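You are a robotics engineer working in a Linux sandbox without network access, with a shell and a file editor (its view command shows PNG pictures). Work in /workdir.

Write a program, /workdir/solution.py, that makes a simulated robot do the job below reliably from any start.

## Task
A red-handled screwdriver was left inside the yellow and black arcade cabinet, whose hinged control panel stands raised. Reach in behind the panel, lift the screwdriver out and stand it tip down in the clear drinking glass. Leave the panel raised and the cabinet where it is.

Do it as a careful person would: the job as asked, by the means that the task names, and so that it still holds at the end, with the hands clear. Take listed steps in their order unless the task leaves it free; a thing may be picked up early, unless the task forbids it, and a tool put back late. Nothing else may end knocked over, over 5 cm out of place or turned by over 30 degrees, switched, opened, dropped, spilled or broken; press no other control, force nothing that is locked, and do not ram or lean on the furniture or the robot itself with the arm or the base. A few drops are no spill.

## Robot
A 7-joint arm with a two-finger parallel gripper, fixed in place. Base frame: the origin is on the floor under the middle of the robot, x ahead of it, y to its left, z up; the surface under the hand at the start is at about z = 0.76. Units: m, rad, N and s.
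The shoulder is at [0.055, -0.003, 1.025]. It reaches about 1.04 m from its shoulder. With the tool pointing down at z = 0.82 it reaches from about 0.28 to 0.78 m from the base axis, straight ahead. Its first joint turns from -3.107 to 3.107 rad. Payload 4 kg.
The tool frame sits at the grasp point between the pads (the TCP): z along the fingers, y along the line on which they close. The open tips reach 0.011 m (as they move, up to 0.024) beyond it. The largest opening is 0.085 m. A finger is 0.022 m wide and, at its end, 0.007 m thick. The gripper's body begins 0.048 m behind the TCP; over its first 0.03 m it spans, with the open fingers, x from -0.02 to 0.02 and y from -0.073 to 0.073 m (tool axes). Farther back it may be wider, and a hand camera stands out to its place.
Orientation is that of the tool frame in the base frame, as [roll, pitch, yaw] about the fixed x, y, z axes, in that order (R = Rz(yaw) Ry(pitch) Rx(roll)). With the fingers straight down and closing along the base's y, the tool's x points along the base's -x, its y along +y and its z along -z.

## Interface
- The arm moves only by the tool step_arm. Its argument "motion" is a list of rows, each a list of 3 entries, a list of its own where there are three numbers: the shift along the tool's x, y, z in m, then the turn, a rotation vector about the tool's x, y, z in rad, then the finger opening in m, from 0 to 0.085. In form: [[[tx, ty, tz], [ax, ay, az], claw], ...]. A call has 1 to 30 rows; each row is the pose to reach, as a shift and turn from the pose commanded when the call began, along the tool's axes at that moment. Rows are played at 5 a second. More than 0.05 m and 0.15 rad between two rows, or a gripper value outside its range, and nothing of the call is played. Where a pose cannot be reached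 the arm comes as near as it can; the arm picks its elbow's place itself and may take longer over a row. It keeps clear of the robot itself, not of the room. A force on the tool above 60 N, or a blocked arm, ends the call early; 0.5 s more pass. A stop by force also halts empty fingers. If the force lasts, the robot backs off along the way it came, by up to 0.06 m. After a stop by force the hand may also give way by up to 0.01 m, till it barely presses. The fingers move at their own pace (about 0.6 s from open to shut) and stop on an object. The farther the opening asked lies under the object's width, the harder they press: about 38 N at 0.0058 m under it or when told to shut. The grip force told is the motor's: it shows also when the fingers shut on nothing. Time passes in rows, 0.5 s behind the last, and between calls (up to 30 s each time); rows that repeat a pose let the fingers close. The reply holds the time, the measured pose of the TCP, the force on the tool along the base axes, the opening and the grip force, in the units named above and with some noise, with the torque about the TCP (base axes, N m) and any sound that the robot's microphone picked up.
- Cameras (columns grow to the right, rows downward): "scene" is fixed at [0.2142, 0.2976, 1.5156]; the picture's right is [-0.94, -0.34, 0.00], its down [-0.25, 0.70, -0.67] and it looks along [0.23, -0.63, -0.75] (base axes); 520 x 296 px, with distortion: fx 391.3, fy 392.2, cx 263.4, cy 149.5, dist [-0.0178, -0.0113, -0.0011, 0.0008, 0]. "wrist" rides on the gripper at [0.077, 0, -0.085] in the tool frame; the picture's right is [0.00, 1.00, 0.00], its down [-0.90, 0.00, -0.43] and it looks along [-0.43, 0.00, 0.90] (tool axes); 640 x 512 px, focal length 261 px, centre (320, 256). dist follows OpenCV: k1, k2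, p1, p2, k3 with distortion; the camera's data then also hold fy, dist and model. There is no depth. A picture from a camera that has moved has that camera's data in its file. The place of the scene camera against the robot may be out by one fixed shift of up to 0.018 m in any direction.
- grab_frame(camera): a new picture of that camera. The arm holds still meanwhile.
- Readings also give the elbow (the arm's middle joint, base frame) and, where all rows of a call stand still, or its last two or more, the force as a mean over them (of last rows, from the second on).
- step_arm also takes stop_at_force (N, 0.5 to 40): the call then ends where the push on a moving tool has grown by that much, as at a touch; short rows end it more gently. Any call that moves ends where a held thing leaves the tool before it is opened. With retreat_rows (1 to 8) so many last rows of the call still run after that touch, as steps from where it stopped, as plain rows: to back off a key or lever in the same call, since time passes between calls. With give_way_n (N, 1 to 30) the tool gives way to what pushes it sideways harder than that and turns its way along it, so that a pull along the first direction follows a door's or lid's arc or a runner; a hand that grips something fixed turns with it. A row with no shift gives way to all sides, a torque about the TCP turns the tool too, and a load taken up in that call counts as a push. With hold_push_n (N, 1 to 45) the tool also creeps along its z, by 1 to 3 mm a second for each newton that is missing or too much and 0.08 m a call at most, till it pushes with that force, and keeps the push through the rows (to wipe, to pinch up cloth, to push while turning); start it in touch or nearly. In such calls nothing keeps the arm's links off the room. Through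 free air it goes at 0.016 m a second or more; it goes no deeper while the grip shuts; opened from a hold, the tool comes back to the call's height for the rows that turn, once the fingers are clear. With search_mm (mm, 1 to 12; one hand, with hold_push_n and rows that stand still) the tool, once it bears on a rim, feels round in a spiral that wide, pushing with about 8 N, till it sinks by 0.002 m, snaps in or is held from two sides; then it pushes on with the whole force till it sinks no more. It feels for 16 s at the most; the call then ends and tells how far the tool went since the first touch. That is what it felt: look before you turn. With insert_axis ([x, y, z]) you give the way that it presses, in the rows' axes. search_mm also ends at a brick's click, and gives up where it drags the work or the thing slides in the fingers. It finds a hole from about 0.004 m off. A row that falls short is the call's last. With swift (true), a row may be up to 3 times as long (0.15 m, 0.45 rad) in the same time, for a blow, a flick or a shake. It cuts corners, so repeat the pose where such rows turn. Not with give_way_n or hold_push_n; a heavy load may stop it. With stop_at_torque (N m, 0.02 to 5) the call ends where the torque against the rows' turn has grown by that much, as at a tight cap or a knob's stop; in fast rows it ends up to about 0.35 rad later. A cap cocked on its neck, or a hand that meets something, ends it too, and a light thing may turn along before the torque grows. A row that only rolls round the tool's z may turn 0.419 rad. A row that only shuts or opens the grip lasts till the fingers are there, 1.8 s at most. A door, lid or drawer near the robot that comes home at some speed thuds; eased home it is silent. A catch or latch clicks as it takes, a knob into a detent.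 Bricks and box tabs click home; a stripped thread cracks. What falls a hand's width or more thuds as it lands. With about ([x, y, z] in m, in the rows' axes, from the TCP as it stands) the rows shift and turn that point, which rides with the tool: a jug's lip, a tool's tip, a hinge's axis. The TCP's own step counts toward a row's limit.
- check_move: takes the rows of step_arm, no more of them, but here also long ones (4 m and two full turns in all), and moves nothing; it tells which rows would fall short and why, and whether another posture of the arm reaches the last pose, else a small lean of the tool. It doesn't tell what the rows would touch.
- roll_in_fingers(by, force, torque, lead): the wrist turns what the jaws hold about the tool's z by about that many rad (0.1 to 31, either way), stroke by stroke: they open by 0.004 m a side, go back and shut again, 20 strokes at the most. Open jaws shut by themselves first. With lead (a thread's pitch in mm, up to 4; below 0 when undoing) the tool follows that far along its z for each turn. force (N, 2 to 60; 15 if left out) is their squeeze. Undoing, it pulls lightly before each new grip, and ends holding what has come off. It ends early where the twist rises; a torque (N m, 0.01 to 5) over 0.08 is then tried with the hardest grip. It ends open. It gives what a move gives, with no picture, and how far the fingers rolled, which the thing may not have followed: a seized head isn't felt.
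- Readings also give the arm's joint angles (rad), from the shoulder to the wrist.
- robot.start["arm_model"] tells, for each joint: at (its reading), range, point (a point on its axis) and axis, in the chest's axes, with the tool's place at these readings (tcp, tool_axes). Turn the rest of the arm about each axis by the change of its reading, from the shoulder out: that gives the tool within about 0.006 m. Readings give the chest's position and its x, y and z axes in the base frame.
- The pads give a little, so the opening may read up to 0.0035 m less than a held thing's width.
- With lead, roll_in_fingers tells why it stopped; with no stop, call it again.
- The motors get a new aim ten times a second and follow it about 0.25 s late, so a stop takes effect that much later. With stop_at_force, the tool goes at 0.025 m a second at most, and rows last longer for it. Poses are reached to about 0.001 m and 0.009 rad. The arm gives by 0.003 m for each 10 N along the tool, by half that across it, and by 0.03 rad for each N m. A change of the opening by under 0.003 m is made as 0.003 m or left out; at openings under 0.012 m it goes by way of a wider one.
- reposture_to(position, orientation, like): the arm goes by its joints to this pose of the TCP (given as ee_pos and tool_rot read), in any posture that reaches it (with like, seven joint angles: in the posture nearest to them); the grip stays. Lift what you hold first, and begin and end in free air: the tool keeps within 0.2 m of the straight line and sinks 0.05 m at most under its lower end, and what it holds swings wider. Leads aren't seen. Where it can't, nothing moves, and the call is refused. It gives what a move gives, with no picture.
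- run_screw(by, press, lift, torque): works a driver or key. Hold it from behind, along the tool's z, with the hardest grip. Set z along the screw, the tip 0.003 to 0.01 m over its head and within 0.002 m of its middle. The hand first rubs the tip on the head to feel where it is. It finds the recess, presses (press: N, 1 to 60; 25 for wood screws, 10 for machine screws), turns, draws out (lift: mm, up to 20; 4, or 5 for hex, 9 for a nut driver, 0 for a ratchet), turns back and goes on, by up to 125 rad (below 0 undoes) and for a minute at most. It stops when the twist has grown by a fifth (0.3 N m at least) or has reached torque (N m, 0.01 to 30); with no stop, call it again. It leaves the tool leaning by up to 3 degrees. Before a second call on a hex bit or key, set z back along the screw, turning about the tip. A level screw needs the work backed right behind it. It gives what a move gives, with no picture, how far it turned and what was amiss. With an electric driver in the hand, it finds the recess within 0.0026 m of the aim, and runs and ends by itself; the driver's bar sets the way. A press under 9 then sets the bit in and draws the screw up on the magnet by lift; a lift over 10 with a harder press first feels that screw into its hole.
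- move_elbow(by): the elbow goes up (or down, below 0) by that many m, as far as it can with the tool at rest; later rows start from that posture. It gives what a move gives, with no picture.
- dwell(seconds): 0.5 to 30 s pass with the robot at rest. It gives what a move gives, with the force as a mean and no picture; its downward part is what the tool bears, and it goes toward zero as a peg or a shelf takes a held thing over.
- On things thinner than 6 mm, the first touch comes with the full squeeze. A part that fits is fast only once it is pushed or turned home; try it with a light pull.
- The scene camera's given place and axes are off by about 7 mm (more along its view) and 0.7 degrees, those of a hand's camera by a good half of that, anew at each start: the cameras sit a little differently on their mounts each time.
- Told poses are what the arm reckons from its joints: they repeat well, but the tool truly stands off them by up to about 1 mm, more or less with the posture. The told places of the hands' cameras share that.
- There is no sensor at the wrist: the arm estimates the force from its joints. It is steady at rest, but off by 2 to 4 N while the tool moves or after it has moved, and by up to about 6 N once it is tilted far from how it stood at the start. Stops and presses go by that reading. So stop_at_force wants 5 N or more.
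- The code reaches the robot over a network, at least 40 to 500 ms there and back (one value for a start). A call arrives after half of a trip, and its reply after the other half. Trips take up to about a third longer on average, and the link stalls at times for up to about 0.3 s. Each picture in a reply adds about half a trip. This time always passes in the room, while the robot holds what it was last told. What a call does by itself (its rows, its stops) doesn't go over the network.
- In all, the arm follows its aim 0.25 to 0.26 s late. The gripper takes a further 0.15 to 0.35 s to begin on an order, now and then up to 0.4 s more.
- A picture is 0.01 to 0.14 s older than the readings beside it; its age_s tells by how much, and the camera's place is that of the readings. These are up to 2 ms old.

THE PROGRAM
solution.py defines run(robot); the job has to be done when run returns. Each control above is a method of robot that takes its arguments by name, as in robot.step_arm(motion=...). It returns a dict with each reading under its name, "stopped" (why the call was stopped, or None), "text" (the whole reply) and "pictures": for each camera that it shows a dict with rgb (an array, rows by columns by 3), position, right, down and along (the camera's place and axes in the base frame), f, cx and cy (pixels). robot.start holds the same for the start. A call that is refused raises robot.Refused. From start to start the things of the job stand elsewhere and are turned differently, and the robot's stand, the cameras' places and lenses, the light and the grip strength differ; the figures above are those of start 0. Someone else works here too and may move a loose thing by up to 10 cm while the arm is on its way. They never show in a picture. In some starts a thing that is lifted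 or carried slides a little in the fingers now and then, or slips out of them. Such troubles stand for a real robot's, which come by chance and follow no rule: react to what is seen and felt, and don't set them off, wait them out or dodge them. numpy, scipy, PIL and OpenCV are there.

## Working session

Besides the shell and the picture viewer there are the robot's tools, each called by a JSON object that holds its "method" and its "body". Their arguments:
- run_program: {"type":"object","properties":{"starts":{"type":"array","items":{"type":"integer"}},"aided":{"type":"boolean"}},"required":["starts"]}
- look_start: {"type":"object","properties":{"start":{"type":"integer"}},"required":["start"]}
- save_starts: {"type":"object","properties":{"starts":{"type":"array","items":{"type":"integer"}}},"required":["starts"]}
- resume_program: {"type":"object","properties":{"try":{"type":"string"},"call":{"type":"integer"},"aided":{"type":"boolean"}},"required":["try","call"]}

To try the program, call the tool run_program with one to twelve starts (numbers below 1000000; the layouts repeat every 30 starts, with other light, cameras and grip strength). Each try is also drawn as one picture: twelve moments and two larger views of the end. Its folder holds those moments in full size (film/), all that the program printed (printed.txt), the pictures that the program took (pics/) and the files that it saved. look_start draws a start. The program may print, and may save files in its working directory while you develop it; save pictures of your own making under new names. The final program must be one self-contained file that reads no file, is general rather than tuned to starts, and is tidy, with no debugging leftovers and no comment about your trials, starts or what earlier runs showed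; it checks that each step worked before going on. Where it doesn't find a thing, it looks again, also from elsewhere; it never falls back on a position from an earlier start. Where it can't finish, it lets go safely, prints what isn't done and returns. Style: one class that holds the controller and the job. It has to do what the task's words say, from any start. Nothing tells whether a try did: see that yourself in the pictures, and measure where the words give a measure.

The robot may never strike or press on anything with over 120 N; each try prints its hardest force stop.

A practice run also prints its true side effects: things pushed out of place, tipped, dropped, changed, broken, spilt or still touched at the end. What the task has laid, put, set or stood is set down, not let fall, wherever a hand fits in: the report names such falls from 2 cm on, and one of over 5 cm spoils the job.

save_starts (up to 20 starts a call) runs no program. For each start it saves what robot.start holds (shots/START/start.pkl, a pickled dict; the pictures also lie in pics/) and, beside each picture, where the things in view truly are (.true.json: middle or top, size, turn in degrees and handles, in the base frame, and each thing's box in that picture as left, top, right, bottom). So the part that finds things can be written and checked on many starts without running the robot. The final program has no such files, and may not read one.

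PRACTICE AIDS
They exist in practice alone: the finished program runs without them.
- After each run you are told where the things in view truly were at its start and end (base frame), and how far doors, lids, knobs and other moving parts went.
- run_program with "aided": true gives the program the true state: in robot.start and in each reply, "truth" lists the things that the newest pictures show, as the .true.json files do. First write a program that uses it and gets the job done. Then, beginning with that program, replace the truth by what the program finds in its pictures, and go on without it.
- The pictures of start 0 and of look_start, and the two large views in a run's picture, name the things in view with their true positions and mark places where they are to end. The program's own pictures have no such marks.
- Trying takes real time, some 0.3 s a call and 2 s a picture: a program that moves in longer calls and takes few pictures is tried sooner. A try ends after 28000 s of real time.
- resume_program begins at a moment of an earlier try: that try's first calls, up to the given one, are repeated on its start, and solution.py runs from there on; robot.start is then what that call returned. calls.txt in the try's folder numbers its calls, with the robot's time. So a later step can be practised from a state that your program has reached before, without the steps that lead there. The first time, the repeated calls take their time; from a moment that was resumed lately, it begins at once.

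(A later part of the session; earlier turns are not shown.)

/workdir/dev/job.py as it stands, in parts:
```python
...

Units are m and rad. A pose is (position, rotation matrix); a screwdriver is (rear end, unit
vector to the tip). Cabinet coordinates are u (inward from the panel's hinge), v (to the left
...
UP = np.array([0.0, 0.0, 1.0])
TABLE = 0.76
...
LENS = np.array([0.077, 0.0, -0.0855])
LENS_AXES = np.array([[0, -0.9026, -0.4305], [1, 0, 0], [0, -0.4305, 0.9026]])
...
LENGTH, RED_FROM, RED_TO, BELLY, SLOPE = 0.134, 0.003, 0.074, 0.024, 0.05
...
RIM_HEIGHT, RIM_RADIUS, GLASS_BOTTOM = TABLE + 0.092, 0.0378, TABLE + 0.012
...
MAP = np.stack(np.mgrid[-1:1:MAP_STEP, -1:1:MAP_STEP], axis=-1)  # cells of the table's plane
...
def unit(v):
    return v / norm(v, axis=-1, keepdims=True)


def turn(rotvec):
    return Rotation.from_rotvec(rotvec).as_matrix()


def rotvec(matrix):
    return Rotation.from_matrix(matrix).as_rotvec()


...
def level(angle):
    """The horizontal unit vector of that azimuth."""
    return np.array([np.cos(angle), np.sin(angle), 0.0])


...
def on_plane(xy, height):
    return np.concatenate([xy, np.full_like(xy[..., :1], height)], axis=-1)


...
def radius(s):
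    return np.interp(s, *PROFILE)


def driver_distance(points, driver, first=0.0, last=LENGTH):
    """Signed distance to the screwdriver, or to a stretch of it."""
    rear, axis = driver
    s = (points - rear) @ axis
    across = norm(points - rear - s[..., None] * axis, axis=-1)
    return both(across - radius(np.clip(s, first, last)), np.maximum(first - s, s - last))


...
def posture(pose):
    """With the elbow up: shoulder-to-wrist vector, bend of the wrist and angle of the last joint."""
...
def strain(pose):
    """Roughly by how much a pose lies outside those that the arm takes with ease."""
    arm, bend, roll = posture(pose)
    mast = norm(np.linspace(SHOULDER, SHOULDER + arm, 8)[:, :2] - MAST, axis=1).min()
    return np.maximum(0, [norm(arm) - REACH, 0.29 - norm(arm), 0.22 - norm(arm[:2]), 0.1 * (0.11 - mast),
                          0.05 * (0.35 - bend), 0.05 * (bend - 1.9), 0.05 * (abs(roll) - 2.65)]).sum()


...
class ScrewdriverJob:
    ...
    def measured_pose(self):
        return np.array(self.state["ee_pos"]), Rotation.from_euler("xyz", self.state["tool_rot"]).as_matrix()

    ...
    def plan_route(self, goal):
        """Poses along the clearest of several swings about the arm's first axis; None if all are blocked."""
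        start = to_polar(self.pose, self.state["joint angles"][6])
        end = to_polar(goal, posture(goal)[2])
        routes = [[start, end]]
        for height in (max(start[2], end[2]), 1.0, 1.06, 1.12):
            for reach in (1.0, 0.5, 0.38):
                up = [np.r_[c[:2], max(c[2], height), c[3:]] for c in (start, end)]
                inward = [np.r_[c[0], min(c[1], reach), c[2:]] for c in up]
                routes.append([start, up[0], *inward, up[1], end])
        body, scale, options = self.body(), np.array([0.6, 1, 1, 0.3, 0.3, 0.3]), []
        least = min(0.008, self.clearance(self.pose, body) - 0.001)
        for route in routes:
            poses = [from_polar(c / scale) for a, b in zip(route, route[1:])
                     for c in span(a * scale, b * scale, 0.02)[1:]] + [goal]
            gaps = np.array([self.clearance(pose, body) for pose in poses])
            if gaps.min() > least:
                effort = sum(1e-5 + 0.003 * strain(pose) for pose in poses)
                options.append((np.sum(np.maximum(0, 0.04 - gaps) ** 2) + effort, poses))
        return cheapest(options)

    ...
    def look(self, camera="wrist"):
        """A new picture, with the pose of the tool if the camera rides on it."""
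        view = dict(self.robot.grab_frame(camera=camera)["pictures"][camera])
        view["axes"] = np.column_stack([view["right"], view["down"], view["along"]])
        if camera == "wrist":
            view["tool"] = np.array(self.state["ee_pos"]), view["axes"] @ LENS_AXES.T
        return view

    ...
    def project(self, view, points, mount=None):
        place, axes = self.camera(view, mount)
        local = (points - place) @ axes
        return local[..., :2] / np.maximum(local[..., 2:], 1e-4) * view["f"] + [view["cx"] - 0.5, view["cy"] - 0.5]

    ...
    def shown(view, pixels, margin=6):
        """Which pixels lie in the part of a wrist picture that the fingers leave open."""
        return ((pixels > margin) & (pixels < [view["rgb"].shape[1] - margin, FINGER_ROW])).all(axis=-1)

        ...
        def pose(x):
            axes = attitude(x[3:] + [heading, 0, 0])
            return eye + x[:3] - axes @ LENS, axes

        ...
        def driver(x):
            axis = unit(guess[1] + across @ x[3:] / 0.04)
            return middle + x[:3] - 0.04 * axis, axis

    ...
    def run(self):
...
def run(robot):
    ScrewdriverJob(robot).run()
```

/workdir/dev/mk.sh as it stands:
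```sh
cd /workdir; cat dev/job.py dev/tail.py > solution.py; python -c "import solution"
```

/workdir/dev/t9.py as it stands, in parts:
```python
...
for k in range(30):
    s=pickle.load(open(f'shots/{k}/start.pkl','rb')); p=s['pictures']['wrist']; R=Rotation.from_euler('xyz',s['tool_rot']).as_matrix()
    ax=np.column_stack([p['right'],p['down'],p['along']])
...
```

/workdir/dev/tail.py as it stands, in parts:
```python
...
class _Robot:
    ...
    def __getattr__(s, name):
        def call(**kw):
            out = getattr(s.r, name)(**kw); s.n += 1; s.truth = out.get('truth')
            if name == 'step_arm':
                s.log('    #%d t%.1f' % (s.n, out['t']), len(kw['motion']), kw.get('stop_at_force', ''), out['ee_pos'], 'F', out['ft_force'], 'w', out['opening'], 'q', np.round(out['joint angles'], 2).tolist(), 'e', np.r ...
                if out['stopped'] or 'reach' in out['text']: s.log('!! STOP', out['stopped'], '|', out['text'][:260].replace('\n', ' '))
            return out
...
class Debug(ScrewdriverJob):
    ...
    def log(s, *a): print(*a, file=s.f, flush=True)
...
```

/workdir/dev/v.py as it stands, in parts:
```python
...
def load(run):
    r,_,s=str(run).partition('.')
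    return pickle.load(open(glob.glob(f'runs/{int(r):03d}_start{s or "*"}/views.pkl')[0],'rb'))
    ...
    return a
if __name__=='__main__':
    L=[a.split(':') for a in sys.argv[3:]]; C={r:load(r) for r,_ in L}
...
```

{"method": "run_program", "body": {"starts": [27,25,1,2,8], "aided": true}}

```text
start 27: the program crashed; ended at 4 s after 2 calls; force stops 0; side effects: none; picture: runs/011_start27/film.png
truly, at the start (base frame, m): red nut driver middle [0.775, 0.442, 0.793], turned -45.0 degrees; beaker top [0.549, 0.307, 0.772], turned -110.0 degrees; rinsing glass middle [0.549, 0.307, 0.806], turned -110.0 degrees; joystick middle [0.694, 0.333, 0.888], turned to -0.9 degrees (shut 0.0, open -12.0); arcade control panel middle [0.779, 0.354, 0.893], turned to 75.0 degrees (shut 0.0, open 75.0); coin button middle [0.642, 0.529, 0.875], slid to -0.0 (shut 0.0, open 0.003); microfibre cloth middle [0.69, 0.092, 0.763], its own corners [[0.453, 0.095, 0.763], [0.681, -0.135, 0.764], [0.915, 0.087, 0.765], [0.688, 0.317, 0.767]], 100% lying open
truly, at the end (base frame, m): red nut driver middle [0.775, 0.442, 0.793], turned -45.0 degrees; beaker top [0.549, 0.307, 0.772], turned -110.0 degrees; rinsing glass middle [0.549, 0.307, 0.806], turned -110.0 degrees; joystick middle [0.694, 0.333, 0.888], turned to -0.9 degrees (shut 0.0, open -12.0); arcade control panel middle [0.779, 0.354, 0.893], turned to 75.0 degrees (shut 0.0, open 75.0); coin button middle [0.642, 0.529, 0.875], slid to -0.0 (shut 0.0, open 0.003); microfibre cloth middle [0.69, 0.092, 0.763], its own corners [[0.453, 0.095, 0.763], [0.681, -0.135, 0.764], [0.915, 0.087, 0.765], [0.688, 0.317, 0.767]], 100% lying open
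truly, parts that move: joystick turns from 0 (shut) to -12 (open) degrees: -0.9 at the start, -0.9 to -0.9 on the way, -0.9 at the end; arcade control panel turns from 0 (shut) to 75 (open) degrees: 75 at the start, 75 to 75 on the way, 75 at the end; coin button slides from 0 (shut) to 3 (open) mm: -0 at the start, -0 to -0 on the way, -0 at the end
Traceback (most recent call last):
  File "solution.py", line 1089, in run
    try: j.run()
         ~~~~~^^
  File "solution.py", line 1029, in run
    self.find_cabinet()
    ~~~~~~~~~~~~~~~~~^^
  File "solution.py", line 556, in find_cabinet
    self.travel(from_polar(np.r_[polar[0], min(polar[1], 0.38), max(polar[2], 1.1), polar[3:]]))
    ~~~~~~~~~~~^^^^^^^^^^^^^^^^^^^^^^^^^^^^^^^^^^^^^^^^^^^^^^^^^^^^^^^^^^^^^^^^^^^^^^^^^^^^^^^^^
  File "solution.py", line 1076, in f
    t = time.time(); r = getattr(ScrewdriverJob, name)(s, *a, **k); extra = ''
                         ~~~~~~~~~~~~~~~~~~~~~~~~~~~~~^^^^^^^^^^^^
  File "solution.py", line 388, in travel
    poses = self.plan_route(goal)
  File "solution.py", line 378, in plan_route
    for c in span(a * scale, b * scale, 0.02)[1:]] + [goal]
                  ~~^~~~~~~
ValueError: operands could not be broadcast together with shapes (7,) (6,)

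start 25: the program crashed; ended at 4 s after 2 calls; force stops 0; side effects: none; picture: runs/011_start25/film.png
truly, at the start (base frame, m): red nut driver middle [0.186, 0.711, 0.793], turned 0.0 degrees; beaker top [0.018, 0.365, 0.772], turned 49.0 degrees; rinsing glass middle [0.018, 0.365, 0.806], turned 49.0 degrees; nippers handle middle [-0.167, 0.603, 0.767], turned to -0.0 degrees (shut 0.0, open 14.0); coin button middle [0.03, 0.679, 0.875], slid to -0.0 (shut 0.0, open 0.003); blue nippers middle [-0.158, 0.632, 0.767], turned -39.0 degrees; circuit board middle [-0.098, 0.659, 0.769], turned 52.0 degrees
truly, at the end (base frame, m): red nut driver middle [0.186, 0.711, 0.793], turned 0.0 degrees; beaker top [0.018, 0.365, 0.772], turned 49.0 degrees; rinsing glass middle [0.018, 0.365, 0.806], turned 49.0 degrees; nippers handle middle [-0.167, 0.603, 0.767], turned to -0.0 degrees (shut 0.0, open 14.0); coin button middle [0.03, 0.679, 0.875], slid to -0.0 (shut 0.0, open 0.003); blue nippers middle [-0.158, 0.632, 0.767], turned -39.0 degrees; circuit board middle [-0.098, 0.659, 0.769], turned 52.0 degrees
truly, parts that move: nippers handle turns from 0 (shut) to 14 (open) degrees: -0 at the start, -0 to -0 on the way, -0 at the end; coin button slides from 0 (shut) to 3 (open) mm: -0 at the start, -0 to -0 on the way, -0 at the end
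Traceback (most recent call last):
  File "solution.py", line 1089, in run
    try: j.run()
         ~~~~~^^
  File "solution.py", line 1029, in run
    self.find_cabinet()
    ~~~~~~~~~~~~~~~~~^^
  File "solution.py", line 556, in find_cabinet
    self.travel(from_polar(np.r_[polar[0], min(polar[1], 0.38), max(polar[2], 1.1), polar[3:]]))
    ~~~~~~~~~~~^^^^^^^^^^^^^^^^^^^^^^^^^^^^^^^^^^^^^^^^^^^^^^^^^^^^^^^^^^^^^^^^^^^^^^^^^^^^^^^^^
  File "solution.py", line 1076, in f
    t = time.time(); r = getattr(ScrewdriverJob, name)(s, *a, **k); extra = ''
                         ~~~~~~~~~~~~~~~~~~~~~~~~~~~~~^^^^^^^^^^^^
  File "solution.py", line 388, in travel
    poses = self.plan_route(goal)
  File "solution.py", line 378, in plan_route
    for c in span(a * scale, b * scale, 0.02)[1:]] + [goal]
                  ~~^~~~~~~
ValueError: operands could not be broadcast together with shapes (7,) (6,)

start 1: the program crashed; ended at 4 s after 2 calls; force stops 0; side effects: none; picture: runs/011_start1/film.png
truly, at the start (base frame, m): red nut driver middle [0.661, -0.186, 0.793], turned -90.0 degrees; beaker top [0.419, -0.066, 0.772], turned 11.0 degrees; joystick middle [0.526, -0.205, 0.888], turned to -0.9 degrees (shut 0.0, open -12.0); coin button middle [0.629, -0.03, 0.875], slid to -0.0 (shut 0.0, open 0.003); rinsing glass middle [0.419, -0.066, 0.806], turned 11.0 degrees; arcade control panel middle [0.601, -0.251, 0.893], turned to 75.0 degrees (shut 0.0, open 75.0); screen link lead middle [0.736, 0.014, 0.988]; y button middle [0.609, -0.298, 0.914], slid to -0.0 (shut 0.0, open 0.003); arcade cabinet middle [0.709, -0.197, 0.959], turned -60.0 degrees; b button middle [0.616, -0.296, 0.876], slid to -0.0 (shut 0.0, open 0.003); x button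 middle [0.628, -0.331, 0.918], slid to -0.0 (shut 0.0, open 0.003); a button middle [0.634, -0.329, 0.881], slid to -0.0 (shut 0.0, open 0.003); l button middle [0.648, -0.363, 0.91], slid to -0.0 (shut 0.0, open 0.003); circuit board middle [0.609, 0.098, 0.769], turned -38.0 degrees; thin white cable middle [0.768, 0.029, 0.865]; blue nippers middle [0.582, 0.158, 0.767], turned -129.0 degrees
truly, at the end (base frame, m): red nut driver middle [0.661, -0.186, 0.793], turned -90.0 degrees; beaker top [0.419, -0.066, 0.772], turned 11.0 degrees; joystick middle [0.526, -0.205, 0.888], turned to -0.9 degrees (shut 0.0, open -12.0); coin button middle [0.629, -0.03, 0.875], slid to -0.0 (shut 0.0, open 0.003); rinsing glass middle [0.419, -0.066, 0.806], turned 11.0 degrees; arcade control panel middle [0.601, -0.251, 0.893], turned to 75.0 degrees (shut 0.0, open 75.0); screen link lead middle [0.736, 0.014, 0.988]; y button middle [0.609, -0.298, 0.914], slid to -0.0 (shut 0.0, open 0.003); arcade cabinet middle [0.709, -0.197, 0.959], turned -60.0 degrees; b button middle [0.616, -0.296, 0.876], slid to -0.0 (shut 0.0, open 0.003); x button middle [0.628, -0.331, 0.918], slid to -0.0 (shut 0.0, open 0.003); a button middle [0.634, -0.329, 0.881], slid to -0.0 (shut 0.0, open 0.003); l button middle [0.648, -0.363, 0.91], slid to -0.0 (shut 0.0, open 0.003); circuit board middle [0.609, 0.098, 0.769], turned -38.0 degrees; thin white cable middle [0.768, 0.029, 0.865]; blue nippers middle [0.582, 0.158, 0.767], turned -129.0 degrees
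truly, parts that move: joystick turns from 0 (shut) to -12 (open) degrees: -0.9 at the start, -0.9 to -0.9 on the way, -0.9 at the end; coin button slides from 0 (shut) to 3 (open) mm: -0 at the start, -0 to -0 on the way, -0 at the end; arcade control panel turns from 0 (shut) to 75 (open) degrees: 75 at the start, 75 to 75 on the way, 75 at the end; y button slides from 0 (shut) to 3 (open) mm: -0 at the start, -0 to -0 on the way, -0 at the end; b button slides from 0 (shut) to 3 (open) mm: -0 at the start, -0 to -0 on the way, -0 at the end; x button slides from 0 (shut) to 3 (open) mm: -0 at the start, -0 to -0 on the way, -0 at the end; a button slides from 0 (shut) to 3 (open) mm: -0 at the start, -0 to -0 on the way, -0 at the end; l button slides from 0 (shut) to 3 (open) mm: -0 at the start, -0 to -0 on the way, -0 at the end
Traceback (most recent call last):
  File "solution.py", line 1089, in run
    try: j.run()
         ~~~~~^^
  File "solution.py", line 1029, in run
    self.find_cabinet()
    ~~~~~~~~~~~~~~~~~^^
  File "solution.py", line 556, in find_cabinet
    self.travel(from_polar(np.r_[polar[0], min(polar[1], 0.38), max(polar[2], 1.1), polar[3:]]))
    ~~~~~~~~~~~^^^^^^^^^^^^^^^^^^^^^^^^^^^^^^^^^^^^^^^^^^^^^^^^^^^^^^^^^^^^^^^^^^^^^^^^^^^^^^^^^
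  File "solution.py", line 1076, in f
    t = time.time(); r = getattr(ScrewdriverJob, name)(s, *a, **k); extra = ''
                         ~~~~~~~~~~~~~~~~~~~~~~~~~~~~~^^^^^^^^^^^^
  File "solution.py", line 388, in travel
    poses = self.plan_route(goal)
  File "solution.py", line 378, in plan_route
    for c in span(a * scale, b * scale, 0.02)[1:]] + [goal]
                  ~~^~~~~~~
ValueError: operands could not be broadcast together with shapes (7,) (6,)

start 2: the program crashed; ended at 4 s after 2 calls; force stops 0; side effects: none; picture: runs/011_start2/film.png
truly, at the start (base frame, m): red nut driver middle [0.661, -0.286, 0.793], turned -90.0 degrees; rinsing glass middle [0.255, -0.166, 0.806], turned 10.0 degrees; microfibre cloth middle [0.352, -0.473, 0.763], its own corners [[0.187, -0.303, 0.763], [0.185, -0.627, 0.764], [0.508, -0.635, 0.765], [0.51, -0.312, 0.767]], 100% lying open; joystick middle [0.526, -0.305, 0.888], turned to -0.9 degrees (shut 0.0, open -12.0)
truly, at the end (base frame, m): red nut driver middle [0.661, -0.286, 0.793], turned -90.0 degrees; rinsing glass middle [0.255, -0.166, 0.806], turned 10.0 degrees; microfibre cloth middle [0.352, -0.473, 0.763], its own corners [[0.187, -0.303, 0.763], [0.185, -0.627, 0.764], [0.508, -0.635, 0.765], [0.51, -0.312, 0.767]], 100% lying open; joystick middle [0.526, -0.305, 0.888], turned to -0.9 degrees (shut 0.0, open -12.0)
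truly, parts that move: joystick turns from 0 (shut) to -12 (open) degrees: -0.9 at the start, -0.9 to -0.9 on the way, -0.9 at the end
Traceback (most recent call last):
  File "solution.py", line 1089, in run
    try: j.run()
         ~~~~~^^
  File "solution.py", line 1029, in run
    self.find_cabinet()
    ~~~~~~~~~~~~~~~~~^^
  File "solution.py", line 556, in find_cabinet
    self.travel(from_polar(np.r_[polar[0], min(polar[1], 0.38), max(polar[2], 1.1), polar[3:]]))
    ~~~~~~~~~~~^^^^^^^^^^^^^^^^^^^^^^^^^^^^^^^^^^^^^^^^^^^^^^^^^^^^^^^^^^^^^^^^^^^^^^^^^^^^^^^^^
  File "solution.py", line 1076, in f
    t = time.time(); r = getattr(ScrewdriverJob, name)(s, *a, **k); extra = ''
                         ~~~~~~~~~~~~~~~~~~~~~~~~~~~~~^^^^^^^^^^^^
  File "solution.py", line 388, in travel
    poses = self.plan_route(goal)
  File "solution.py", line 378, in plan_route
    for c in span(a * scale, b * scale, 0.02)[1:]] + [goal]
                  ~~^~~~~~~
ValueError: operands could not be broadcast together with shapes (7,) (6,)

start 8: the program crashed; ended at 4 s after 2 calls; force stops 0; side effects: none; picture: runs/011_start8/film.png
truly, at the start (base frame, m): red nut driver middle [0.711, -0.186, 0.793], turned -90.0 degrees; microfibre cloth middle [0.403, -0.373, 0.763], its own corners [[0.238, -0.203, 0.763], [0.235, -0.527, 0.764], [0.558, -0.535, 0.765], [0.56, -0.212, 0.767]], 100% lying open; joystick middle [0.576, -0.205, 0.888], turned to -0.9 degrees (shut 0.0, open -12.0); rinsing glass middle [0.435, -0.146, 0.806], turned 19.0 degrees; arcade control panel middle [0.651, -0.251, 0.893], turned to 75.0 degrees (shut 0.0, open 75.0); start button middle [0.646, -0.226, 0.811], slid to -0.0 (shut 0.0, open 0.003); select button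 middle [0.675, -0.275, 0.811], slid to -0.0 (shut 0.0, open 0.003)
truly, at the end (base frame, m): red nut driver middle [0.711, -0.186, 0.793], turned -90.0 degrees; microfibre cloth middle [0.403, -0.373, 0.763], its own corners [[0.238, -0.203, 0.763], [0.235, -0.527, 0.764], [0.558, -0.535, 0.765], [0.56, -0.212, 0.767]], 100% lying open; joystick middle [0.576, -0.205, 0.888], turned to -0.9 degrees (shut 0.0, open -12.0); rinsing glass middle [0.435, -0.146, 0.806], turned 19.0 degrees; arcade control panel middle [0.651, -0.251, 0.893], turned to 75.0 degrees (shut 0.0, open 75.0); task lamp switch middle [0.546, -0.562, 0.788], slid to 0.0 (shut 0.0, open 0.007); select button middle [0.675, -0.275, 0.811], slid to -0.0 (shut 0.0, open 0.003)
truly, parts that move: joystick turns from 0 (shut) to -12 (open) degrees: -0.9 at the start, -0.9 to -0.9 on the way, -0.9 at the end; arcade control panel turns from 0 (shut) to 75 (open) degrees: 75 at the start, 75 to 75 on the way, 75 at the end; start button slides from 0 (shut) to 3 (open) mm: -0 at the start, -0 to -0 on the way, -0 at the end; select button slides from 0 (shut) to 3 (open) mm: -0 at the start, -0 to -0 on the way, -0 at the end; task lamp switch slides from 0 (shut) to 7 (open) mm: 0 at the start, 0 to 0 on the way, 0 at the end
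Traceback (most recent call last):
  File "solution.py", line 1089, in run
    try: j.run()
         ~~~~~^^
  File "solution.py", line 1029, in run
    self.find_cabinet()
    ~~~~~~~~~~~~~~~~~^^
  File "solution.py", line 556, in find_cabinet
    self.travel(from_polar(np.r_[polar[0], min(polar[1], 0.38), max(polar[2], 1.1), polar[3:]]))
    ~~~~~~~~~~~^^^^^^^^^^^^^^^^^^^^^^^^^^^^^^^^^^^^^^^^^^^^^^^^^^^^^^^^^^^^^^^^^^^^^^^^^^^^^^^^^
  File "solution.py", line 1076, in f
    t = time.time(); r = getattr(ScrewdriverJob, name)(s, *a, **k); extra = ''
                         ~~~~~~~~~~~~~~~~~~~~~~~~~~~~~^^^^^^^^^^^^
  File "solution.py", line 388, in travel
    poses = self.plan_route(goal)
  File "solution.py", line 378, in plan_route
    for c in span(a * scale, b * scale, 0.02)[1:]] + [goal]
                  ~~^~~~~~~
ValueError: operands could not be broadcast together with shapes (7,) (6,)
```

```bash
cd /workdir && sed -i 's/np.array(\[0.6, 1, 1, 0.3, 0.3, 0.3\])/np.array([0.6, 1, 1, 0.3, 0.3, 0.3, 0.3])/' dev/job.py && cat > dev/mock.py <<'EOF'
"""Kinematic mock: flow and planners with perception replaced by the truth (real pictures are still run through the perception code)."""
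import sys; sys.path.insert(0,'dev')
import pickle,time,glob
from job import *
np.set_printoptions(precision=3,suppress=True,linewidth=200)
PIC=pickle.load(open('runs/010_start4/views.pkl','rb'))
class Robot:
    class Refused(Exception): pass
    def __init__(s,k,cab,glass,driver):
        s.start=pickle.load(open(f'shots/{k}/start.pkl','rb')); s.p=np.array(s.start['ee_pos']); s.R=Rotation.from_euler('xyz',s.start['tool_rot']).as_matrix()
        s.w=0.085; s.cab=cab; s.glass=glass; s.driver=driver; s.held=None; s.q7=s.start['joint angles'][6]; s.n=0; s.trace=[]; s.slip=[]
    def step_arm(s,motion,**k):
        assert 1<=len(motion)<=30; s.n+=1; p0,R0=s.p,s.R; last=(np.zeros(3),np.eye(3))
        for t,a,w in motion:
            assert 0<=w<=0.085 and norm(np.array(t)-last[0])<=0.05 and norm(rotvec(last[1].T@turn(a)))<=0.15; last=(np.array(t),turn(a))
            s.p,s.R=p0+R0@t,R0@turn(a); q=posture((s.p,s.R))[2]; s.q7=q+2*np.pi*round((s.q7-q)/2/np.pi); s.trace.append((s.p,s.R,s.w,s.q7))
        if s.held is not None:
            s.driver=(s.p+s.R@s.held[0],s.R@s.held[1])
            if w>s.w: s.held=None
        if s.held is None:
            s.w=w; h=(s.p-s.driver[0])@s.driver[1]
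            if w==0 and driver_distance(s.p,s.driver)<0.02: s.held=((s.driver[0]-s.p)@s.R,s.driver[1]@s.R); s.w=2*radius(h)
        return {'ee_pos':s.p,'tool_rot':Rotation.from_matrix(s.R).as_euler('xyz'),'opening':s.w,'stopped':None,'joint angles':[0]*6+[s.q7],'ft_force':[0,0,0]}
    def grab_frame(s,camera):
        v=dict(PIC[8] if camera=='wrist' else PIC[0]); v.pop('tool',None)
        if camera=='wrist': v['right'],v['down'],v['along']=(s.R@LENS_AXES).T; v['position']=s.p+s.R@LENS
        return {'pictures':{camera:v}}
class Mock(ScrewdriverJob):
    def match_paint(s,v): return s.robot.cab.copy()
    def match_edges(s,v): return s.robot.cab.copy()
    def fit_cabinet(s,v): return True
    def edges_match(s,*a): super().edges_match(*a); return True
    def see_glass(s,v): super().see_glass(v); return s.robot.glass if s.shown(v,s.project(v,on_plane(s.robot.glass,RIM_HEIGHT))) else None
    def see_driver(s,v):
        super().see_driver(v); d=s.robot.driver; return d if s.shown(v,s.project(v,d[0]+0.05*d[1])) and abs(d[1][2])<0.3 else None
    def see_near(s,v,*a): super().see_near(v,*a); return s.robot.driver
    def note_table(s,v):
        u=(MAP-s.cabinet[:2])@level(s.cabinet[2]-np.radians(30))[:2]; s.bare|=s.shown(v,s.project(v,on_plane(MAP,TABLE)))&(u<-0.14)&(u>-0.42)
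    def let_go(s,w): print('  let go at',s.pose[0],'tip',s.robot.driver[0]+LENGTH*s.robot.driver[1]); super().let_go(w)
    def plan_grasp(s,d): r=super().plan_grasp(d); print('  grasp',r); return r
LAY={0:((0.616,-0.301,30),(0.393,-0.07)),12:((0.616,-0.601,30),(0.318,-0.431)),25:((0.251,0.666,120),(0.018,0.365)),27:((0.79,0.365,75),(0.549,0.307)),2:((0.616,-0.351,30),(0.255,-0.166)),8:((0.666,-0.251,30),(0.435,-0.146))}
def world(k,uvh=(0.0145,0.0672,-np.pi/6)):
    (x,y,a),g=LAY[k]; cab=np.array([x,y,np.radians(a)]); R=turn(cab[2]*UP)
    return Robot(k,cab,np.array(g),(R@[uvh[0],uvh[1],0.7968]+[x,y,0],unit(level(cab[2]+uvh[2])-SLOPE*UP)))
if __name__=='__main__':
    for k in map(int,sys.argv[1:]):
        r=world(k); t=time.time(); j=Mock(r); j.run()
        print(k,'calls',r.n,'max strain %.3f'%max(strain(a[:2]) for a in r.trace),'max q7 %.2f'%max(abs(a[3]) for a in r.trace),'%.0fs'%(time.time()-t))
EOF
python dev/mock.py 0 27 & python dev/mock.py 25 2 > /tmp/m2.txt 2>&1; wait; cat /tmp/m2.txt
```

```text
  grasp (0.069, array([-0.539,  0.136,  0.036]), 0.0045)
  let go at [ 0.398 -0.408  0.788] tip [ 0.4   -0.476  0.767]
  grasp (0.018, array([0.003, 0.017, 0.594]), 0.009)
  let go at [ 0.393 -0.045  0.894] tip [ 0.393 -0.084  0.772]
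The screwdriver stands tip down in the glass.
The cabinet stands in its place with the panel raised.
0 calls 48 max strain 0.023 max q7 2.56 14s
  grasp (0.09, array([-0.407, -0.042,  0.45 ]), 0.0045)
  grasp (0.09, array([-0.407, -0.042,  0.45 ]), 0.0045)
  grasp (0.09, array([-0.407, -0.042,  0.45 ]), 0.0045)
  grasp (0.09, array([-0.407, -0.042,  0.45 ]), 0.0045)
  grasp (0.09, array([-0.407, -0.042,  0.45 ]), 0.0045)
  grasp (0.09, array([-0.407, -0.042,  0.45 ]), 0.0045)
  grasp (0.09, array([-0.407, -0.042,  0.45 ]), 0.0045)
  grasp (0.09, array([-0.407, -0.042,  0.45 ]), 0.0045)
  grasp (0.09, array([-0.407, -0.042,  0.45 ]), 0.0045)
  grasp (0.09, array([-0.407, -0.042,  0.45 ]), 0.0045)
  grasp (0.09, array([-0.407, -0.042,  0.45 ]), 0.0045)
  grasp (0.09, array([-0.407, -0.042,  0.45 ]), 0.0045)
Not done: the screwdriver could not be brought into the glass.
27 calls 85 max strain 0.023 max q7 2.58 78s
  grasp (0.069, array([-0.541,  0.13 ,  0.047]), 0.0045)
  let go at [0.213 0.43  0.788] tip [0.148 0.41  0.767]
  grasp (0.018, array([-0.001, -0.004,  0.555]), 0.009)
  let go at [0.018 0.341 0.893] tip [0.018 0.379 0.772]
The screwdriver stands tip down in the glass.
The cabinet stands in its place with the panel raised.
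25 calls 51 max strain 0.023 max q7 2.63 14s
  grasp (0.069, array([-0.54 ,  0.136,  0.035]), 0.0045)
  let go at [ 0.365 -0.365  0.788] tip [ 0.35  -0.432  0.767]
  grasp (0.018, array([0.001, 0.015, 0.61 ]), 0.009)
  let go at [ 0.264 -0.143  0.894] tip [ 0.25  -0.179  0.772]
The screwdriver stands tip down in the glass.
The cabinet stands in its place with the panel raised.
2 calls 53 max strain 0.023 max q7 2.58 14s
```

```bash
cd /workdir && sed -i 's/return d if s.shown(v,s.project(v,d\[0\]+0.05\*d\[1\])) and abs/return d if (abs(s.project(v,d[0]+0.05*d[1])-[320,190])<[310,180]).all() and abs/' dev/mock.py && python dev/mock.py 27 && sh dev/mk.sh
cat > dev/lg.sh <<'EOF'
# brief logs: lg.sh RUN [starts]
r=$(printf %03d $1); shift
for d in $(if [ $# -gt 0 ]; then for s in "$@"; do echo runs/${r}_start$s; done; else ls -d runs/${r}_start*; fi); do echo "== $d"; grep -v '^    #' $d/log.txt | awk '/^fit_cabinet/{f=$0; if($0!~/False/)next} /^(match_|  look|plan_insertion|way_out|see_near)/{next} {if(f!=""){print f; f=""} print}' | cut -c1-${W:-170}; done
EOF
```

```text
  grasp (0.09, array([-0.407, -0.042,  0.45 ]), 0.0045)
  let go at [0.769 0.064 0.788] tip [0.798 0.02  0.767]
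  grasp (0.018, array([-0.023,  0.007,  0.611]), 0.009)
  let go at [0.539 0.33  0.894] tip [0.554 0.294 0.772]
The screwdriver stands tip down in the glass.
The cabinet stands in its place with the panel raised.
27 calls 50 max strain 0.023 max q7 2.58 13s
```

{"method": "run_program", "body": {"starts": [27,25,2,8], "aided": true}}

```text
start 27: the program ran to its end; ended at 512 s after 185 calls; force stops 0; side effects: none; picture: runs/012_start27/film.png
truly, at the start (base frame, m): red nut driver middle [0.775, 0.442, 0.793], turned -45.0 degrees; beaker top [0.549, 0.307, 0.772], turned -110.0 degrees; rinsing glass middle [0.549, 0.307, 0.806], turned -110.0 degrees; joystick middle [0.694, 0.333, 0.888], turned to -0.9 degrees (shut 0.0, open -12.0); arcade control panel middle [0.779, 0.354, 0.893], turned to 75.0 degrees (shut 0.0, open 75.0); coin button middle [0.642, 0.529, 0.875], slid to -0.0 (shut 0.0, open 0.003); microfibre cloth middle [0.69, 0.092, 0.763], its own corners [[0.453, 0.095, 0.763], [0.681, -0.135, 0.764], [0.915, 0.087, 0.765], [0.688, 0.317, 0.767]], 100% lying open
truly, at the end (base frame, m): red nut driver middle [0.551, 0.3, 0.83], turned -90.0 degrees; beaker top [0.549, 0.307, 0.772], turned -110.0 degrees; joystick middle [0.694, 0.333, 0.888], turned to -0.9 degrees (shut 0.0, open -12.0); arcade control panel middle [0.779, 0.354, 0.893], turned to 75.0 degrees (shut 0.0, open 75.0); y button middle [0.818, 0.327, 0.914], slid to -0.0 (shut 0.0, open 0.003); x button middle [0.855, 0.316, 0.918], slid to -0.0 (shut 0.0, open 0.003); a button middle [0.858, 0.322, 0.881], slid to -0.0 (shut 0.0, open 0.003); l button middle [0.891, 0.308, 0.91], slid to -0.0 (shut 0.0, open 0.003); arcade cabinet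 middle [0.817, 0.468, 0.959], turned -15.0 degrees; coin button middle [0.642, 0.529, 0.875], slid to -0.0 (shut 0.0, open 0.003); rinsing glass middle [0.549, 0.307, 0.806], turned -110.0 degrees; screen link lead middle [0.687, 0.637, 0.988]; microfibre cloth middle [0.69, 0.092, 0.763], its own corners [[0.453, 0.095, 0.763], [0.681, -0.135, 0.764], [0.915, 0.087, 0.765], [0.688, 0.317, 0.767]], 100% lying open; speaker cord middle [1.068, 0.409, 1.056]; thin white cable middle [0.699, 0.67, 0.865]; usb extension cable middle [0.997, 0.252, 0.769], turned -166.0 degrees
truly, parts that move: joystick turns from 0 (shut) to -12 (open) degrees: -0.9 at the start, -0.9 to -0.9 on the way, -0.9 at the end; arcade control panel turns from 0 (shut) to 75 (open) degrees: 75 at the start, 75 to 75 on the way, 75 at the end; coin button slides from 0 (shut) to 3 (open) mm: -0 at the start, -0 to -0 on the way, -0 at the end; y button slides from 0 (shut) to 3 (open) mm: -0 at the start, -0 to -0 on the way, -0 at the end; x button slides from 0 (shut) to 3 (open) mm: -0 at the start, -0 to -0 on the way, -0 at the end; b button slides from 0 (shut) to 3 (open) mm: -0 at the start, -0 to -0 on the way, -0 at the end; a button slides from 0 (shut) to 3 (open) mm: -0 at the start, -0 to -0 on the way, -0 at the end; l button slides from 0 (shut) to 3 (open) mm: -0 at the start, -0 to -0 on the way, -0 at the end
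The screwdriver stands tip down in the glass.
The cabinet stands in its place with the panel raised.

start 25: the program ran to its end; ended at 1534 s after 587 calls; force stops 0; side effects: none; picture: runs/012_start25/film.png
truly, at the start (base frame, m): red nut driver middle [0.186, 0.711, 0.793], turned 0.0 degrees; beaker top [0.018, 0.365, 0.772], turned 49.0 degrees; rinsing glass middle [0.018, 0.365, 0.806], turned 49.0 degrees; nippers handle middle [-0.167, 0.603, 0.767], turned to -0.0 degrees (shut 0.0, open 14.0); coin button middle [0.03, 0.679, 0.875], slid to -0.0 (shut 0.0, open 0.003); blue nippers middle [-0.158, 0.632, 0.767], turned -39.0 degrees; circuit board middle [-0.098, 0.659, 0.769], turned 52.0 degrees
truly, at the end (base frame, m): red nut driver middle [-0.186, 0.45, 0.77], turned 113.0 degrees; beaker top [0.018, 0.365, 0.772], turned 49.0 degrees; nippers handle middle [-0.167, 0.603, 0.767], turned to -0.0 degrees (shut 0.0, open 14.0); rinsing glass middle [0.018, 0.365, 0.806], turned 49.0 degrees; blue nippers middle [-0.158, 0.632, 0.767], turned -39.0 degrees; circuit board middle [-0.098, 0.659, 0.769], turned 52.0 degrees; video plug middle [-0.125, 0.691, 0.768], turned 52.0 degrees; board power plug middle [-0.11, 0.702, 0.767], turned 52.0 degrees; inline switch box middle [-0.171, 0.725, 0.768], turned 113.0 degrees; board power lead middle [-0.154, 0.73, 0.777]; barrel plug middle [-0.067, 0.719, 0.767], turned -49.0 degrees; board supply cord middle [-0.329, 0.722, 0.774]; joystick middle [0.205, 0.576, 0.888], turned to -0.9 degrees (shut 0.0, open -12.0); arcade power cord middle [-0.229, 0.792, 0.777]; blue-tied video cable middle [-0.229, 0.8, 0.776], turned -94.0 degrees; arcade video cord middle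 [-0.133, 0.842, 0.784]
truly, parts that move: nippers handle turns from 0 (shut) to 14 (open) degrees: -0 at the start, -0 to -0 on the way, -0 at the end; coin button slides from 0 (shut) to 3 (open) mm: -0 at the start, -0 to -0 on the way, -0 at the end; joystick turns from 0 (shut) to -12 (open) degrees: -0.9 at the start, -0.9 to -0.9 on the way, -0.9 at the end; arcade control panel turns from 0 (shut) to 75 (open) degrees: 75 at the start, 75 to 75 on the way, 75 at the end; y button slides from 0 (shut) to 3 (open) mm: -0 at the start, -0 to -0 on the way, -0 at the end; x button slides from 0 (shut) to 3 (open) mm: -0 at the start, -0 to -0 on the way, -0 at the end; a button slides from 0 (shut) to 3 (open) mm: -0 at the start, -0 to -0 on the way, -0 at the end; l button slides from 0 (shut) to 3 (open) mm: -0 at the start, -0 to -0 on the way, -0 at the end
Not done: the screwdriver could not be brought into the glass.

start 2: the program ran to its end; ended at 277 s after 97 calls; force stops 0; side effects: none; picture: runs/012_start2/film.png
truly, at the start (base frame, m): red nut driver middle [0.661, -0.286, 0.793], turned -90.0 degrees; rinsing glass middle [0.255, -0.166, 0.806], turned 10.0 degrees; microfibre cloth middle [0.352, -0.473, 0.763], its own corners [[0.187, -0.303, 0.763], [0.185, -0.627, 0.764], [0.508, -0.635, 0.765], [0.51, -0.312, 0.767]], 100% lying open; joystick middle [0.526, -0.305, 0.888], turned to -0.9 degrees (shut 0.0, open -12.0)
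truly, at the end (base frame, m): red nut driver middle [0.254, -0.158, 0.83], turned -149.0 degrees; beaker top [0.255, -0.166, 0.772], turned 10.0 degrees; joystick middle [0.526, -0.305, 0.888], turned to -0.9 degrees (shut 0.0, open -12.0); arcade control panel middle [0.601, -0.351, 0.893], turned to 75.0 degrees (shut 0.0, open 75.0); y button middle [0.609, -0.398, 0.914], slid to -0.0 (shut 0.0, open 0.003); x button middle [0.628, -0.431, 0.918], slid to -0.0 (shut 0.0, open 0.003); a button middle [0.634, -0.429, 0.881], slid to -0.0 (shut 0.0, open 0.003); arcade cabinet middle [0.709, -0.297, 0.959], turned -60.0 degrees; l button middle [0.648, -0.463, 0.91], slid to -0.0 (shut 0.0, open 0.003); microfibre cloth middle [0.352, -0.473, 0.763], its own corners [[0.187, -0.303, 0.763], [0.185, -0.627, 0.764], [0.508, -0.635, 0.765], [0.51, -0.312, 0.767]], 100% lying open; rinsing glass middle [0.255, -0.166, 0.806], turned 10.0 degrees; speaker cord middle [0.844, -0.517, 1.056]; barrel plug middle [0.669, -0.033, 0.767], turned -139.0 degrees; circuit board middle [0.609, -0.002, 0.769], turned -38.0 degrees; usb extension cable middle [0.683, -0.577, 0.769], turned 149.0 degrees; board power plug middle [0.652, 0.009, 0.767], turned -38.0 degrees
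truly, parts that move: joystick turns from 0 (shut) to -12 (open) degrees: -0.9 at the start, -0.9 to -0.9 on the way, -0.9 at the end; arcade control panel turns from 0 (shut) to 75 (open) degrees: 75 at the start, 75 to 75 on the way, 75 at the end; b button slides from 0 (shut) to 3 (open) mm: -0 at the start, -0 to -0 on the way, -0 at the end; start button slides from 0 (shut) to 3 (open) mm: -0 at the start, -0 to -0 on the way, -0 at the end; coin button slides from 0 (shut) to 3 (open) mm: -0 at the start, -0 to -0 on the way, -0 at the end; select button slides from 0 (shut) to 3 (open) mm: -0 at the start, -0 to -0 on the way, -0 at the end; y button slides from 0 (shut) to 3 (open) mm: -0 at the start, -0 to -0 on the way, -0 at the end; x button slides from 0 (shut) to 3 (open) mm: -0 at the start, -0 to -0 on the way, -0 at the end
The screwdriver stands tip down in the glass.
The cabinet stands in its place with the panel raised.

start 8: the program ran to its end; ended at 229 s after 77 calls; force stops 0; side effects: none; picture: runs/012_start8/film.png
truly, at the start (base frame, m): red nut driver middle [0.711, -0.186, 0.793], turned -90.0 degrees; microfibre cloth middle [0.403, -0.373, 0.763], its own corners [[0.238, -0.203, 0.763], [0.235, -0.527, 0.764], [0.558, -0.535, 0.765], [0.56, -0.212, 0.767]], 100% lying open; joystick middle [0.576, -0.205, 0.888], turned to -0.9 degrees (shut 0.0, open -12.0); rinsing glass middle [0.435, -0.146, 0.806], turned 19.0 degrees; arcade control panel middle [0.651, -0.251, 0.893], turned to 75.0 degrees (shut 0.0, open 75.0); start button middle [0.646, -0.226, 0.811], slid to -0.0 (shut 0.0, open 0.003); select button middle [0.675, -0.275, 0.811], slid to -0.0 (shut 0.0, open 0.003)
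truly, at the end (base frame, m): red nut driver middle [0.435, -0.153, 0.829], turned 7.0 degrees; beaker top [0.435, -0.146, 0.772], turned 19.0 degrees; joystick middle [0.576, -0.205, 0.888], turned to -0.9 degrees (shut 0.0, open -12.0); arcade control panel middle [0.651, -0.251, 0.893], turned to 75.0 degrees (shut 0.0, open 75.0); y button middle [0.66, -0.298, 0.914], slid to -0.0 (shut 0.0, open 0.003); x button middle [0.678, -0.331, 0.918], slid to -0.0 (shut 0.0, open 0.003); a button middle [0.684, -0.329, 0.881], slid to -0.0 (shut 0.0, open 0.003); l button middle [0.698, -0.363, 0.91], slid to -0.0 (shut 0.0, open 0.003); arcade cabinet middle [0.759, -0.197, 0.959], turned -60.0 degrees; coin button middle [0.679, -0.03, 0.875], slid to -0.0 (shut 0.0, open 0.003); rinsing glass middle [0.435, -0.146, 0.806], turned 19.0 degrees; screen link lead middle [0.786, 0.014, 0.988]; microfibre cloth middle [0.403, -0.373, 0.763], its own corners [[0.238, -0.203, 0.763], [0.235, -0.527, 0.764], [0.558, -0.535, 0.765], [0.56, -0.212, 0.767]], 100% lying open; thin white cable middle [0.818, 0.029, 0.865]; speaker cord middle [0.894, -0.417, 1.056]; barrel plug middle [0.719, 0.067, 0.767], turned -139.0 degrees
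truly, parts that move: joystick turns from 0 (shut) to -12 (open) degrees: -0.9 at the start, -0.9 to -0.9 on the way, -0.9 at the end; arcade control panel turns from 0 (shut) to 75 (open) degrees: 75 at the start, 75 to 75 on the way, 75 at the end; start button slides from 0 (shut) to 3 (open) mm: -0 at the start, -0 to -0 on the way, -0 at the end; select button slides from 0 (shut) to 3 (open) mm: -0 at the start, -0 to -0 on the way, -0 at the end; coin button slides from 0 (shut) to 3 (open) mm: -0 at the start, -0 to -0 on the way, -0 at the end; y button slides from 0 (shut) to 3 (open) mm: -0 at the start, -0 to -0 on the way, -0 at the end; x button slides from 0 (shut) to 3 (open) mm: -0 at the start, -0 to -0 on the way, -0 at the end; b button slides from 0 (shut) to 3 (open) mm: -0 at the start, -0 to -0 on the way, -0 at the end
The screwdriver stands tip down in the glass.
The cabinet stands in its place with the panel raised.
```

```bash
cd /workdir && W=130 sh dev/lg.sh 12 8 2 | grep -v '^see_glass.*\[' ; W=130 sh dev/lg.sh 12 25 | sed -n 1,42p
```

```text
== runs/012_start8
fit_cabinet ([5]) -> True [0.6655 -0.2505 0.5156][0.0031 0.0013 -0.0078 -0.0038 -0.0030 -0.0022] 0.3s
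see_driver (V9) -> ([0.6444 -0.1851 0.7964],[0.9985 -0.0149 -0.0529]) centre [0.7113 -0.1861 0.7929] 0.3s
plan_grasp () -> (0.0690,[-0.4871 -0.0978 0.3297],0.0045)  5.2s
see_driver (V10) -> ([0.6444 -0.1844 0.7960],[0.9984 -0.0142 -0.0550]) centre [0.7113 -0.1853 0.7923] 0.2s
still_lies (0.0018) -> True  1.4s
pick_up () -> None held ([-0.0652 0.0000 -0.0029],[0.9446 -0.0000 0.3282]) 30.7s
plan_lay_down () -> ([0.4600 0.1054 0.7896],R)  0.0s
see_glass (V11) -> None  0.1s
check_hold (V11) -> False held ([-0.0652 0.0000 -0.0029],[0.9446 -0.0000 0.3282]) 0.2s
lay_down () -> None  16.1s
see_driver (V12) -> ([0.4591 0.0441 0.7731],[0.0085 0.9985 -0.0534]) centre [0.4596 0.1110 0.7695] 0.3s
plan_grasp () -> (0.0180,[0.0149 0.0106 0.6029],0.0090)  0.1s
see_driver (V13) -> ([0.4583 0.0443 0.7725],[0.0051 0.9980 -0.0634]) centre [0.4586 0.1111 0.7682] 0.5s
still_lies (0.0018) -> True  1.3s
pick_up () -> None held ([-0.0137 -0.0000 0.0072],[0.7929 0.0000 0.6094]) 18.5s
check_hold (V14) -> True held ([-0.0167 -0.0011 0.0112],[0.8423 0.0048 0.5390]) 0.2s
see_glass (V15) -> None  0.1s
lower_tip (R) -> False  7.4s
check_hold (V16) -> True held ([-0.0180 -0.0008 0.0133],[0.8662 -0.0016 0.4997]) 0.2s
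see_glass (V17) -> None  0.1s
lower_tip (R) -> False  8.0s
check_hold (V18) -> True held ([-0.0188 -0.0006 0.0147],[0.8783 -0.0038 0.4782]) 0.2s
check_hold (V19) -> True held ([-0.0194 -0.0006 0.0157],[0.8944 -0.0048 0.4471]) 0.2s
!! STOP stopped in row 3: the force on the tool changed by as much as was asked; the commanded pose now lies on the row's line, as
lower_tip (R) -> True  8.0s
lay_down () -> None  0.0s
stands_in_glass (V20) -> True  1.0s
check_cabinet () -> None  3.4s
== runs/012_start2
fit_cabinet ([5]) -> True [0.6142 -0.3496 0.5188][0.0052 0.0002 -0.0013 0.0005 -0.0025 -0.0005] 0.3s
see_glass (V7) -> None  0.1s
see_glass (V8) -> None  0.1s
see_glass (V9) -> None  0.1s
see_driver (V12) -> ([0.5929 -0.2841 0.7969],[0.9986 -0.0158 -0.0496]) centre [0.6599 -0.2851 0.7936] 0.2s
plan_grasp () -> (0.0690,[-0.5289 0.1277 0.0362],0.0045)  5.0s
see_driver (V13) -> ([0.5918 -0.2850 0.7970],[0.9988 -0.0070 -0.0491]) centre [0.6587 -0.2854 0.7937] 0.3s
still_lies (0.0018) -> True  1.3s
pick_up () -> None held ([-0.0680 0.0000 0.0064],[0.9864 -0.0000 0.1645]) 29.1s
plan_lay_down () -> ([0.4074 -0.1672 0.7884],R)  0.1s
see_glass (V14) -> None  0.1s
check_hold (V14) -> False held ([-0.0680 0.0000 0.0064],[0.9864 -0.0000 0.1645]) 0.2s
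lay_down () -> None  14.7s
see_driver (V15) -> ([0.4307 -0.1028 0.7739],[-0.2737 -0.9605 -0.0502]) centre [0.4123 -0.1671 0.7706] 0.4s
plan_grasp () -> (0.0180,[0.0046 0.0043 0.5693],0.0090)  0.1s
see_driver (V16) -> ([0.4309 -0.1036 0.7735],[-0.2728 -0.9606 -0.0532]) centre [0.4126 -0.1680 0.7699] 0.2s
still_lies (0.0018) -> True  1.1s
!! STOP stopped in row 13: the held thing left the tool; the commanded pose is now the measured one | t: 179.4 ee_pos: [0.4282, -0
back_out ([21]) -> None  2.6s
pick_up () -> None held None 19.3s
lay_down () -> None  0.0s
see_driver (V17) -> ([0.4283 -0.1116 0.7733],[-0.2225 -0.9738 -0.0470]) centre [0.4133 -0.1769 0.7701] 0.4s
plan_grasp () -> (0.0180,[0.0163 0.0065 0.6056],0.0090)  0.1s
see_driver (V18) -> ([0.4287 -0.1115 0.7732],[-0.2216 -0.9740 -0.0477]) centre [0.4139 -0.1768 0.7700] 0.2s
still_lies (0.0018) -> True  1.5s
pick_up () -> None held ([-0.0148 -0.0000 0.0072],[0.7949 0.0000 0.6068]) 21.7s
check_hold (V19) -> True held ([-0.0158 -0.0003 0.0089],[0.8135 0.0005 0.5817]) 0.2s
see_glass (V20) -> None  0.1s
lower_tip (R) -> False  8.1s
check_hold (V21) -> True held ([-0.0161 -0.0004 0.0094],[0.8206 0.0041 0.5716]) 0.2s
see_glass (V22) -> None  0.1s
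lower_tip (R) -> False  7.9s
check_hold (V23) -> True held ([-0.0164 -0.0004 0.0098],[0.8255 0.0021 0.5644]) 0.2s
check_hold (V24) -> True held ([-0.0175 -0.0003 0.0114],[0.8395 0.0020 0.5435]) 0.2s
!! STOP stopped in row 3: the force on the tool changed by as much as was asked; the commanded pose now lies on the row's line, as
lower_tip (R) -> True  7.7s
lay_down () -> None  0.0s
stands_in_glass (V25) -> True  1.0s
check_cabinet () -> None  4.1s
== runs/012_start25
fit_cabinet ([5]) -> True [0.2490 0.6656 2.0936][-0.0035 0.0022 0.0003 0.0071 0.0015 0.0005] 0.3s
see_glass (V7) -> [0.0179 0.3656]  0.1s
see_glass (V8) -> [0.0170 0.3643]  0.1s
see_driver (V9) -> ([0.1829 0.6444 0.7964],[0.0128 0.9985 -0.0540]) centre [0.1837 0.7113 0.7927] 0.2s
plan_grasp () -> (0.0690,[-0.5284 0.1337 0.0341],0.0045)  5.3s
see_driver (V10) -> ([0.1833 0.6432 0.7966],[0.0111 0.9985 -0.0539]) centre [0.1840 0.7101 0.7930] 0.2s
still_lies (0.0018) -> True  1.3s
pick_up () -> None held ([-0.0681 0.0000 0.0068],[0.9848 -0.0000 0.1739]) 29.2s
plan_lay_down () -> ([0.1129 0.4526 0.7895],R)  0.5s
see_glass (V11) -> [0.0172 0.3652]  0.1s
check_hold (V11) -> True held ([-0.0697 -0.0013 0.0106],[0.9936 0.0155 0.1129]) 0.2s
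lay_down () -> None  16.2s
see_driver (V12) -> ([0.1776 0.4295 0.7731],[-0.9573 0.2838 -0.0554]) centre [0.1134 0.4485 0.7694] 0.2s
plan_grasp () -> (0.0180,[-0.0131 -0.0041 0.5823],0.0090)  0.1s
see_driver (V13) -> ([0.1773 0.4297 0.7728],[-0.9566 0.2858 -0.0566]) centre [0.1132 0.4488 0.7690] 0.3s
still_lies (0.0018) -> True  1.1s
pick_up () -> None held ([-0.0145 0.0000 0.0073],[0.8049 -0.0000 0.5935]) 16.9s
check_hold (V14) -> True held ([-0.0158 0.0002 0.0107],[0.8421 -0.0087 0.5393]) 0.2s
see_glass (V14) -> [0.0167 0.3642]  0.1s
see_glass (V15) -> None  0.1s
lower_tip (R) -> False  7.3s
check_hold (V16) -> True held ([-0.0164 0.0001 0.0123],[0.8500 -0.0083 0.5267]) 0.1s
see_glass (V16) -> [0.0169 0.3641]  0.1s
see_glass (V17) -> None  0.1s
lower_tip (R) -> False  7.5s
check_hold (V18) -> True held ([-0.0162 0.0001 0.0115],[0.8503 -0.0074 0.5262]) 0.2s
see_glass (V18) -> [0.0170 0.3640]  0.1s
see_glass (V19) -> None  0.1s
lower_tip (R) -> False  7.3s
check_hold (V20) -> True held ([-0.0162 0.0000 0.0117],[0.8462 -0.0067 0.5329]) 0.1s
see_glass (V20) -> [0.0171 0.3642]  0.1s
see_glass (V21) -> None  0.1s
lower_tip (R) -> False  8.1s
check_hold (V22) -> True held ([-0.0176 -0.0001 0.0140],[0.8747 -0.0051 0.4846]) 0.2s
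see_glass (V22) -> [0.0167 0.3640]  0.1s
see_glass (V23) -> None  0.1s
lower_tip (R) -> False  8.1s
check_hold (V24) -> True held ([-0.0178 0.0000 0.0146],[0.8792 -0.0070 0.4763]) 0.2s
see_glass (V24) -> [0.0169 0.3641]  0.1s
see_glass (V25) -> None  0.1s
lower_tip (R) -> False  7.9s
```

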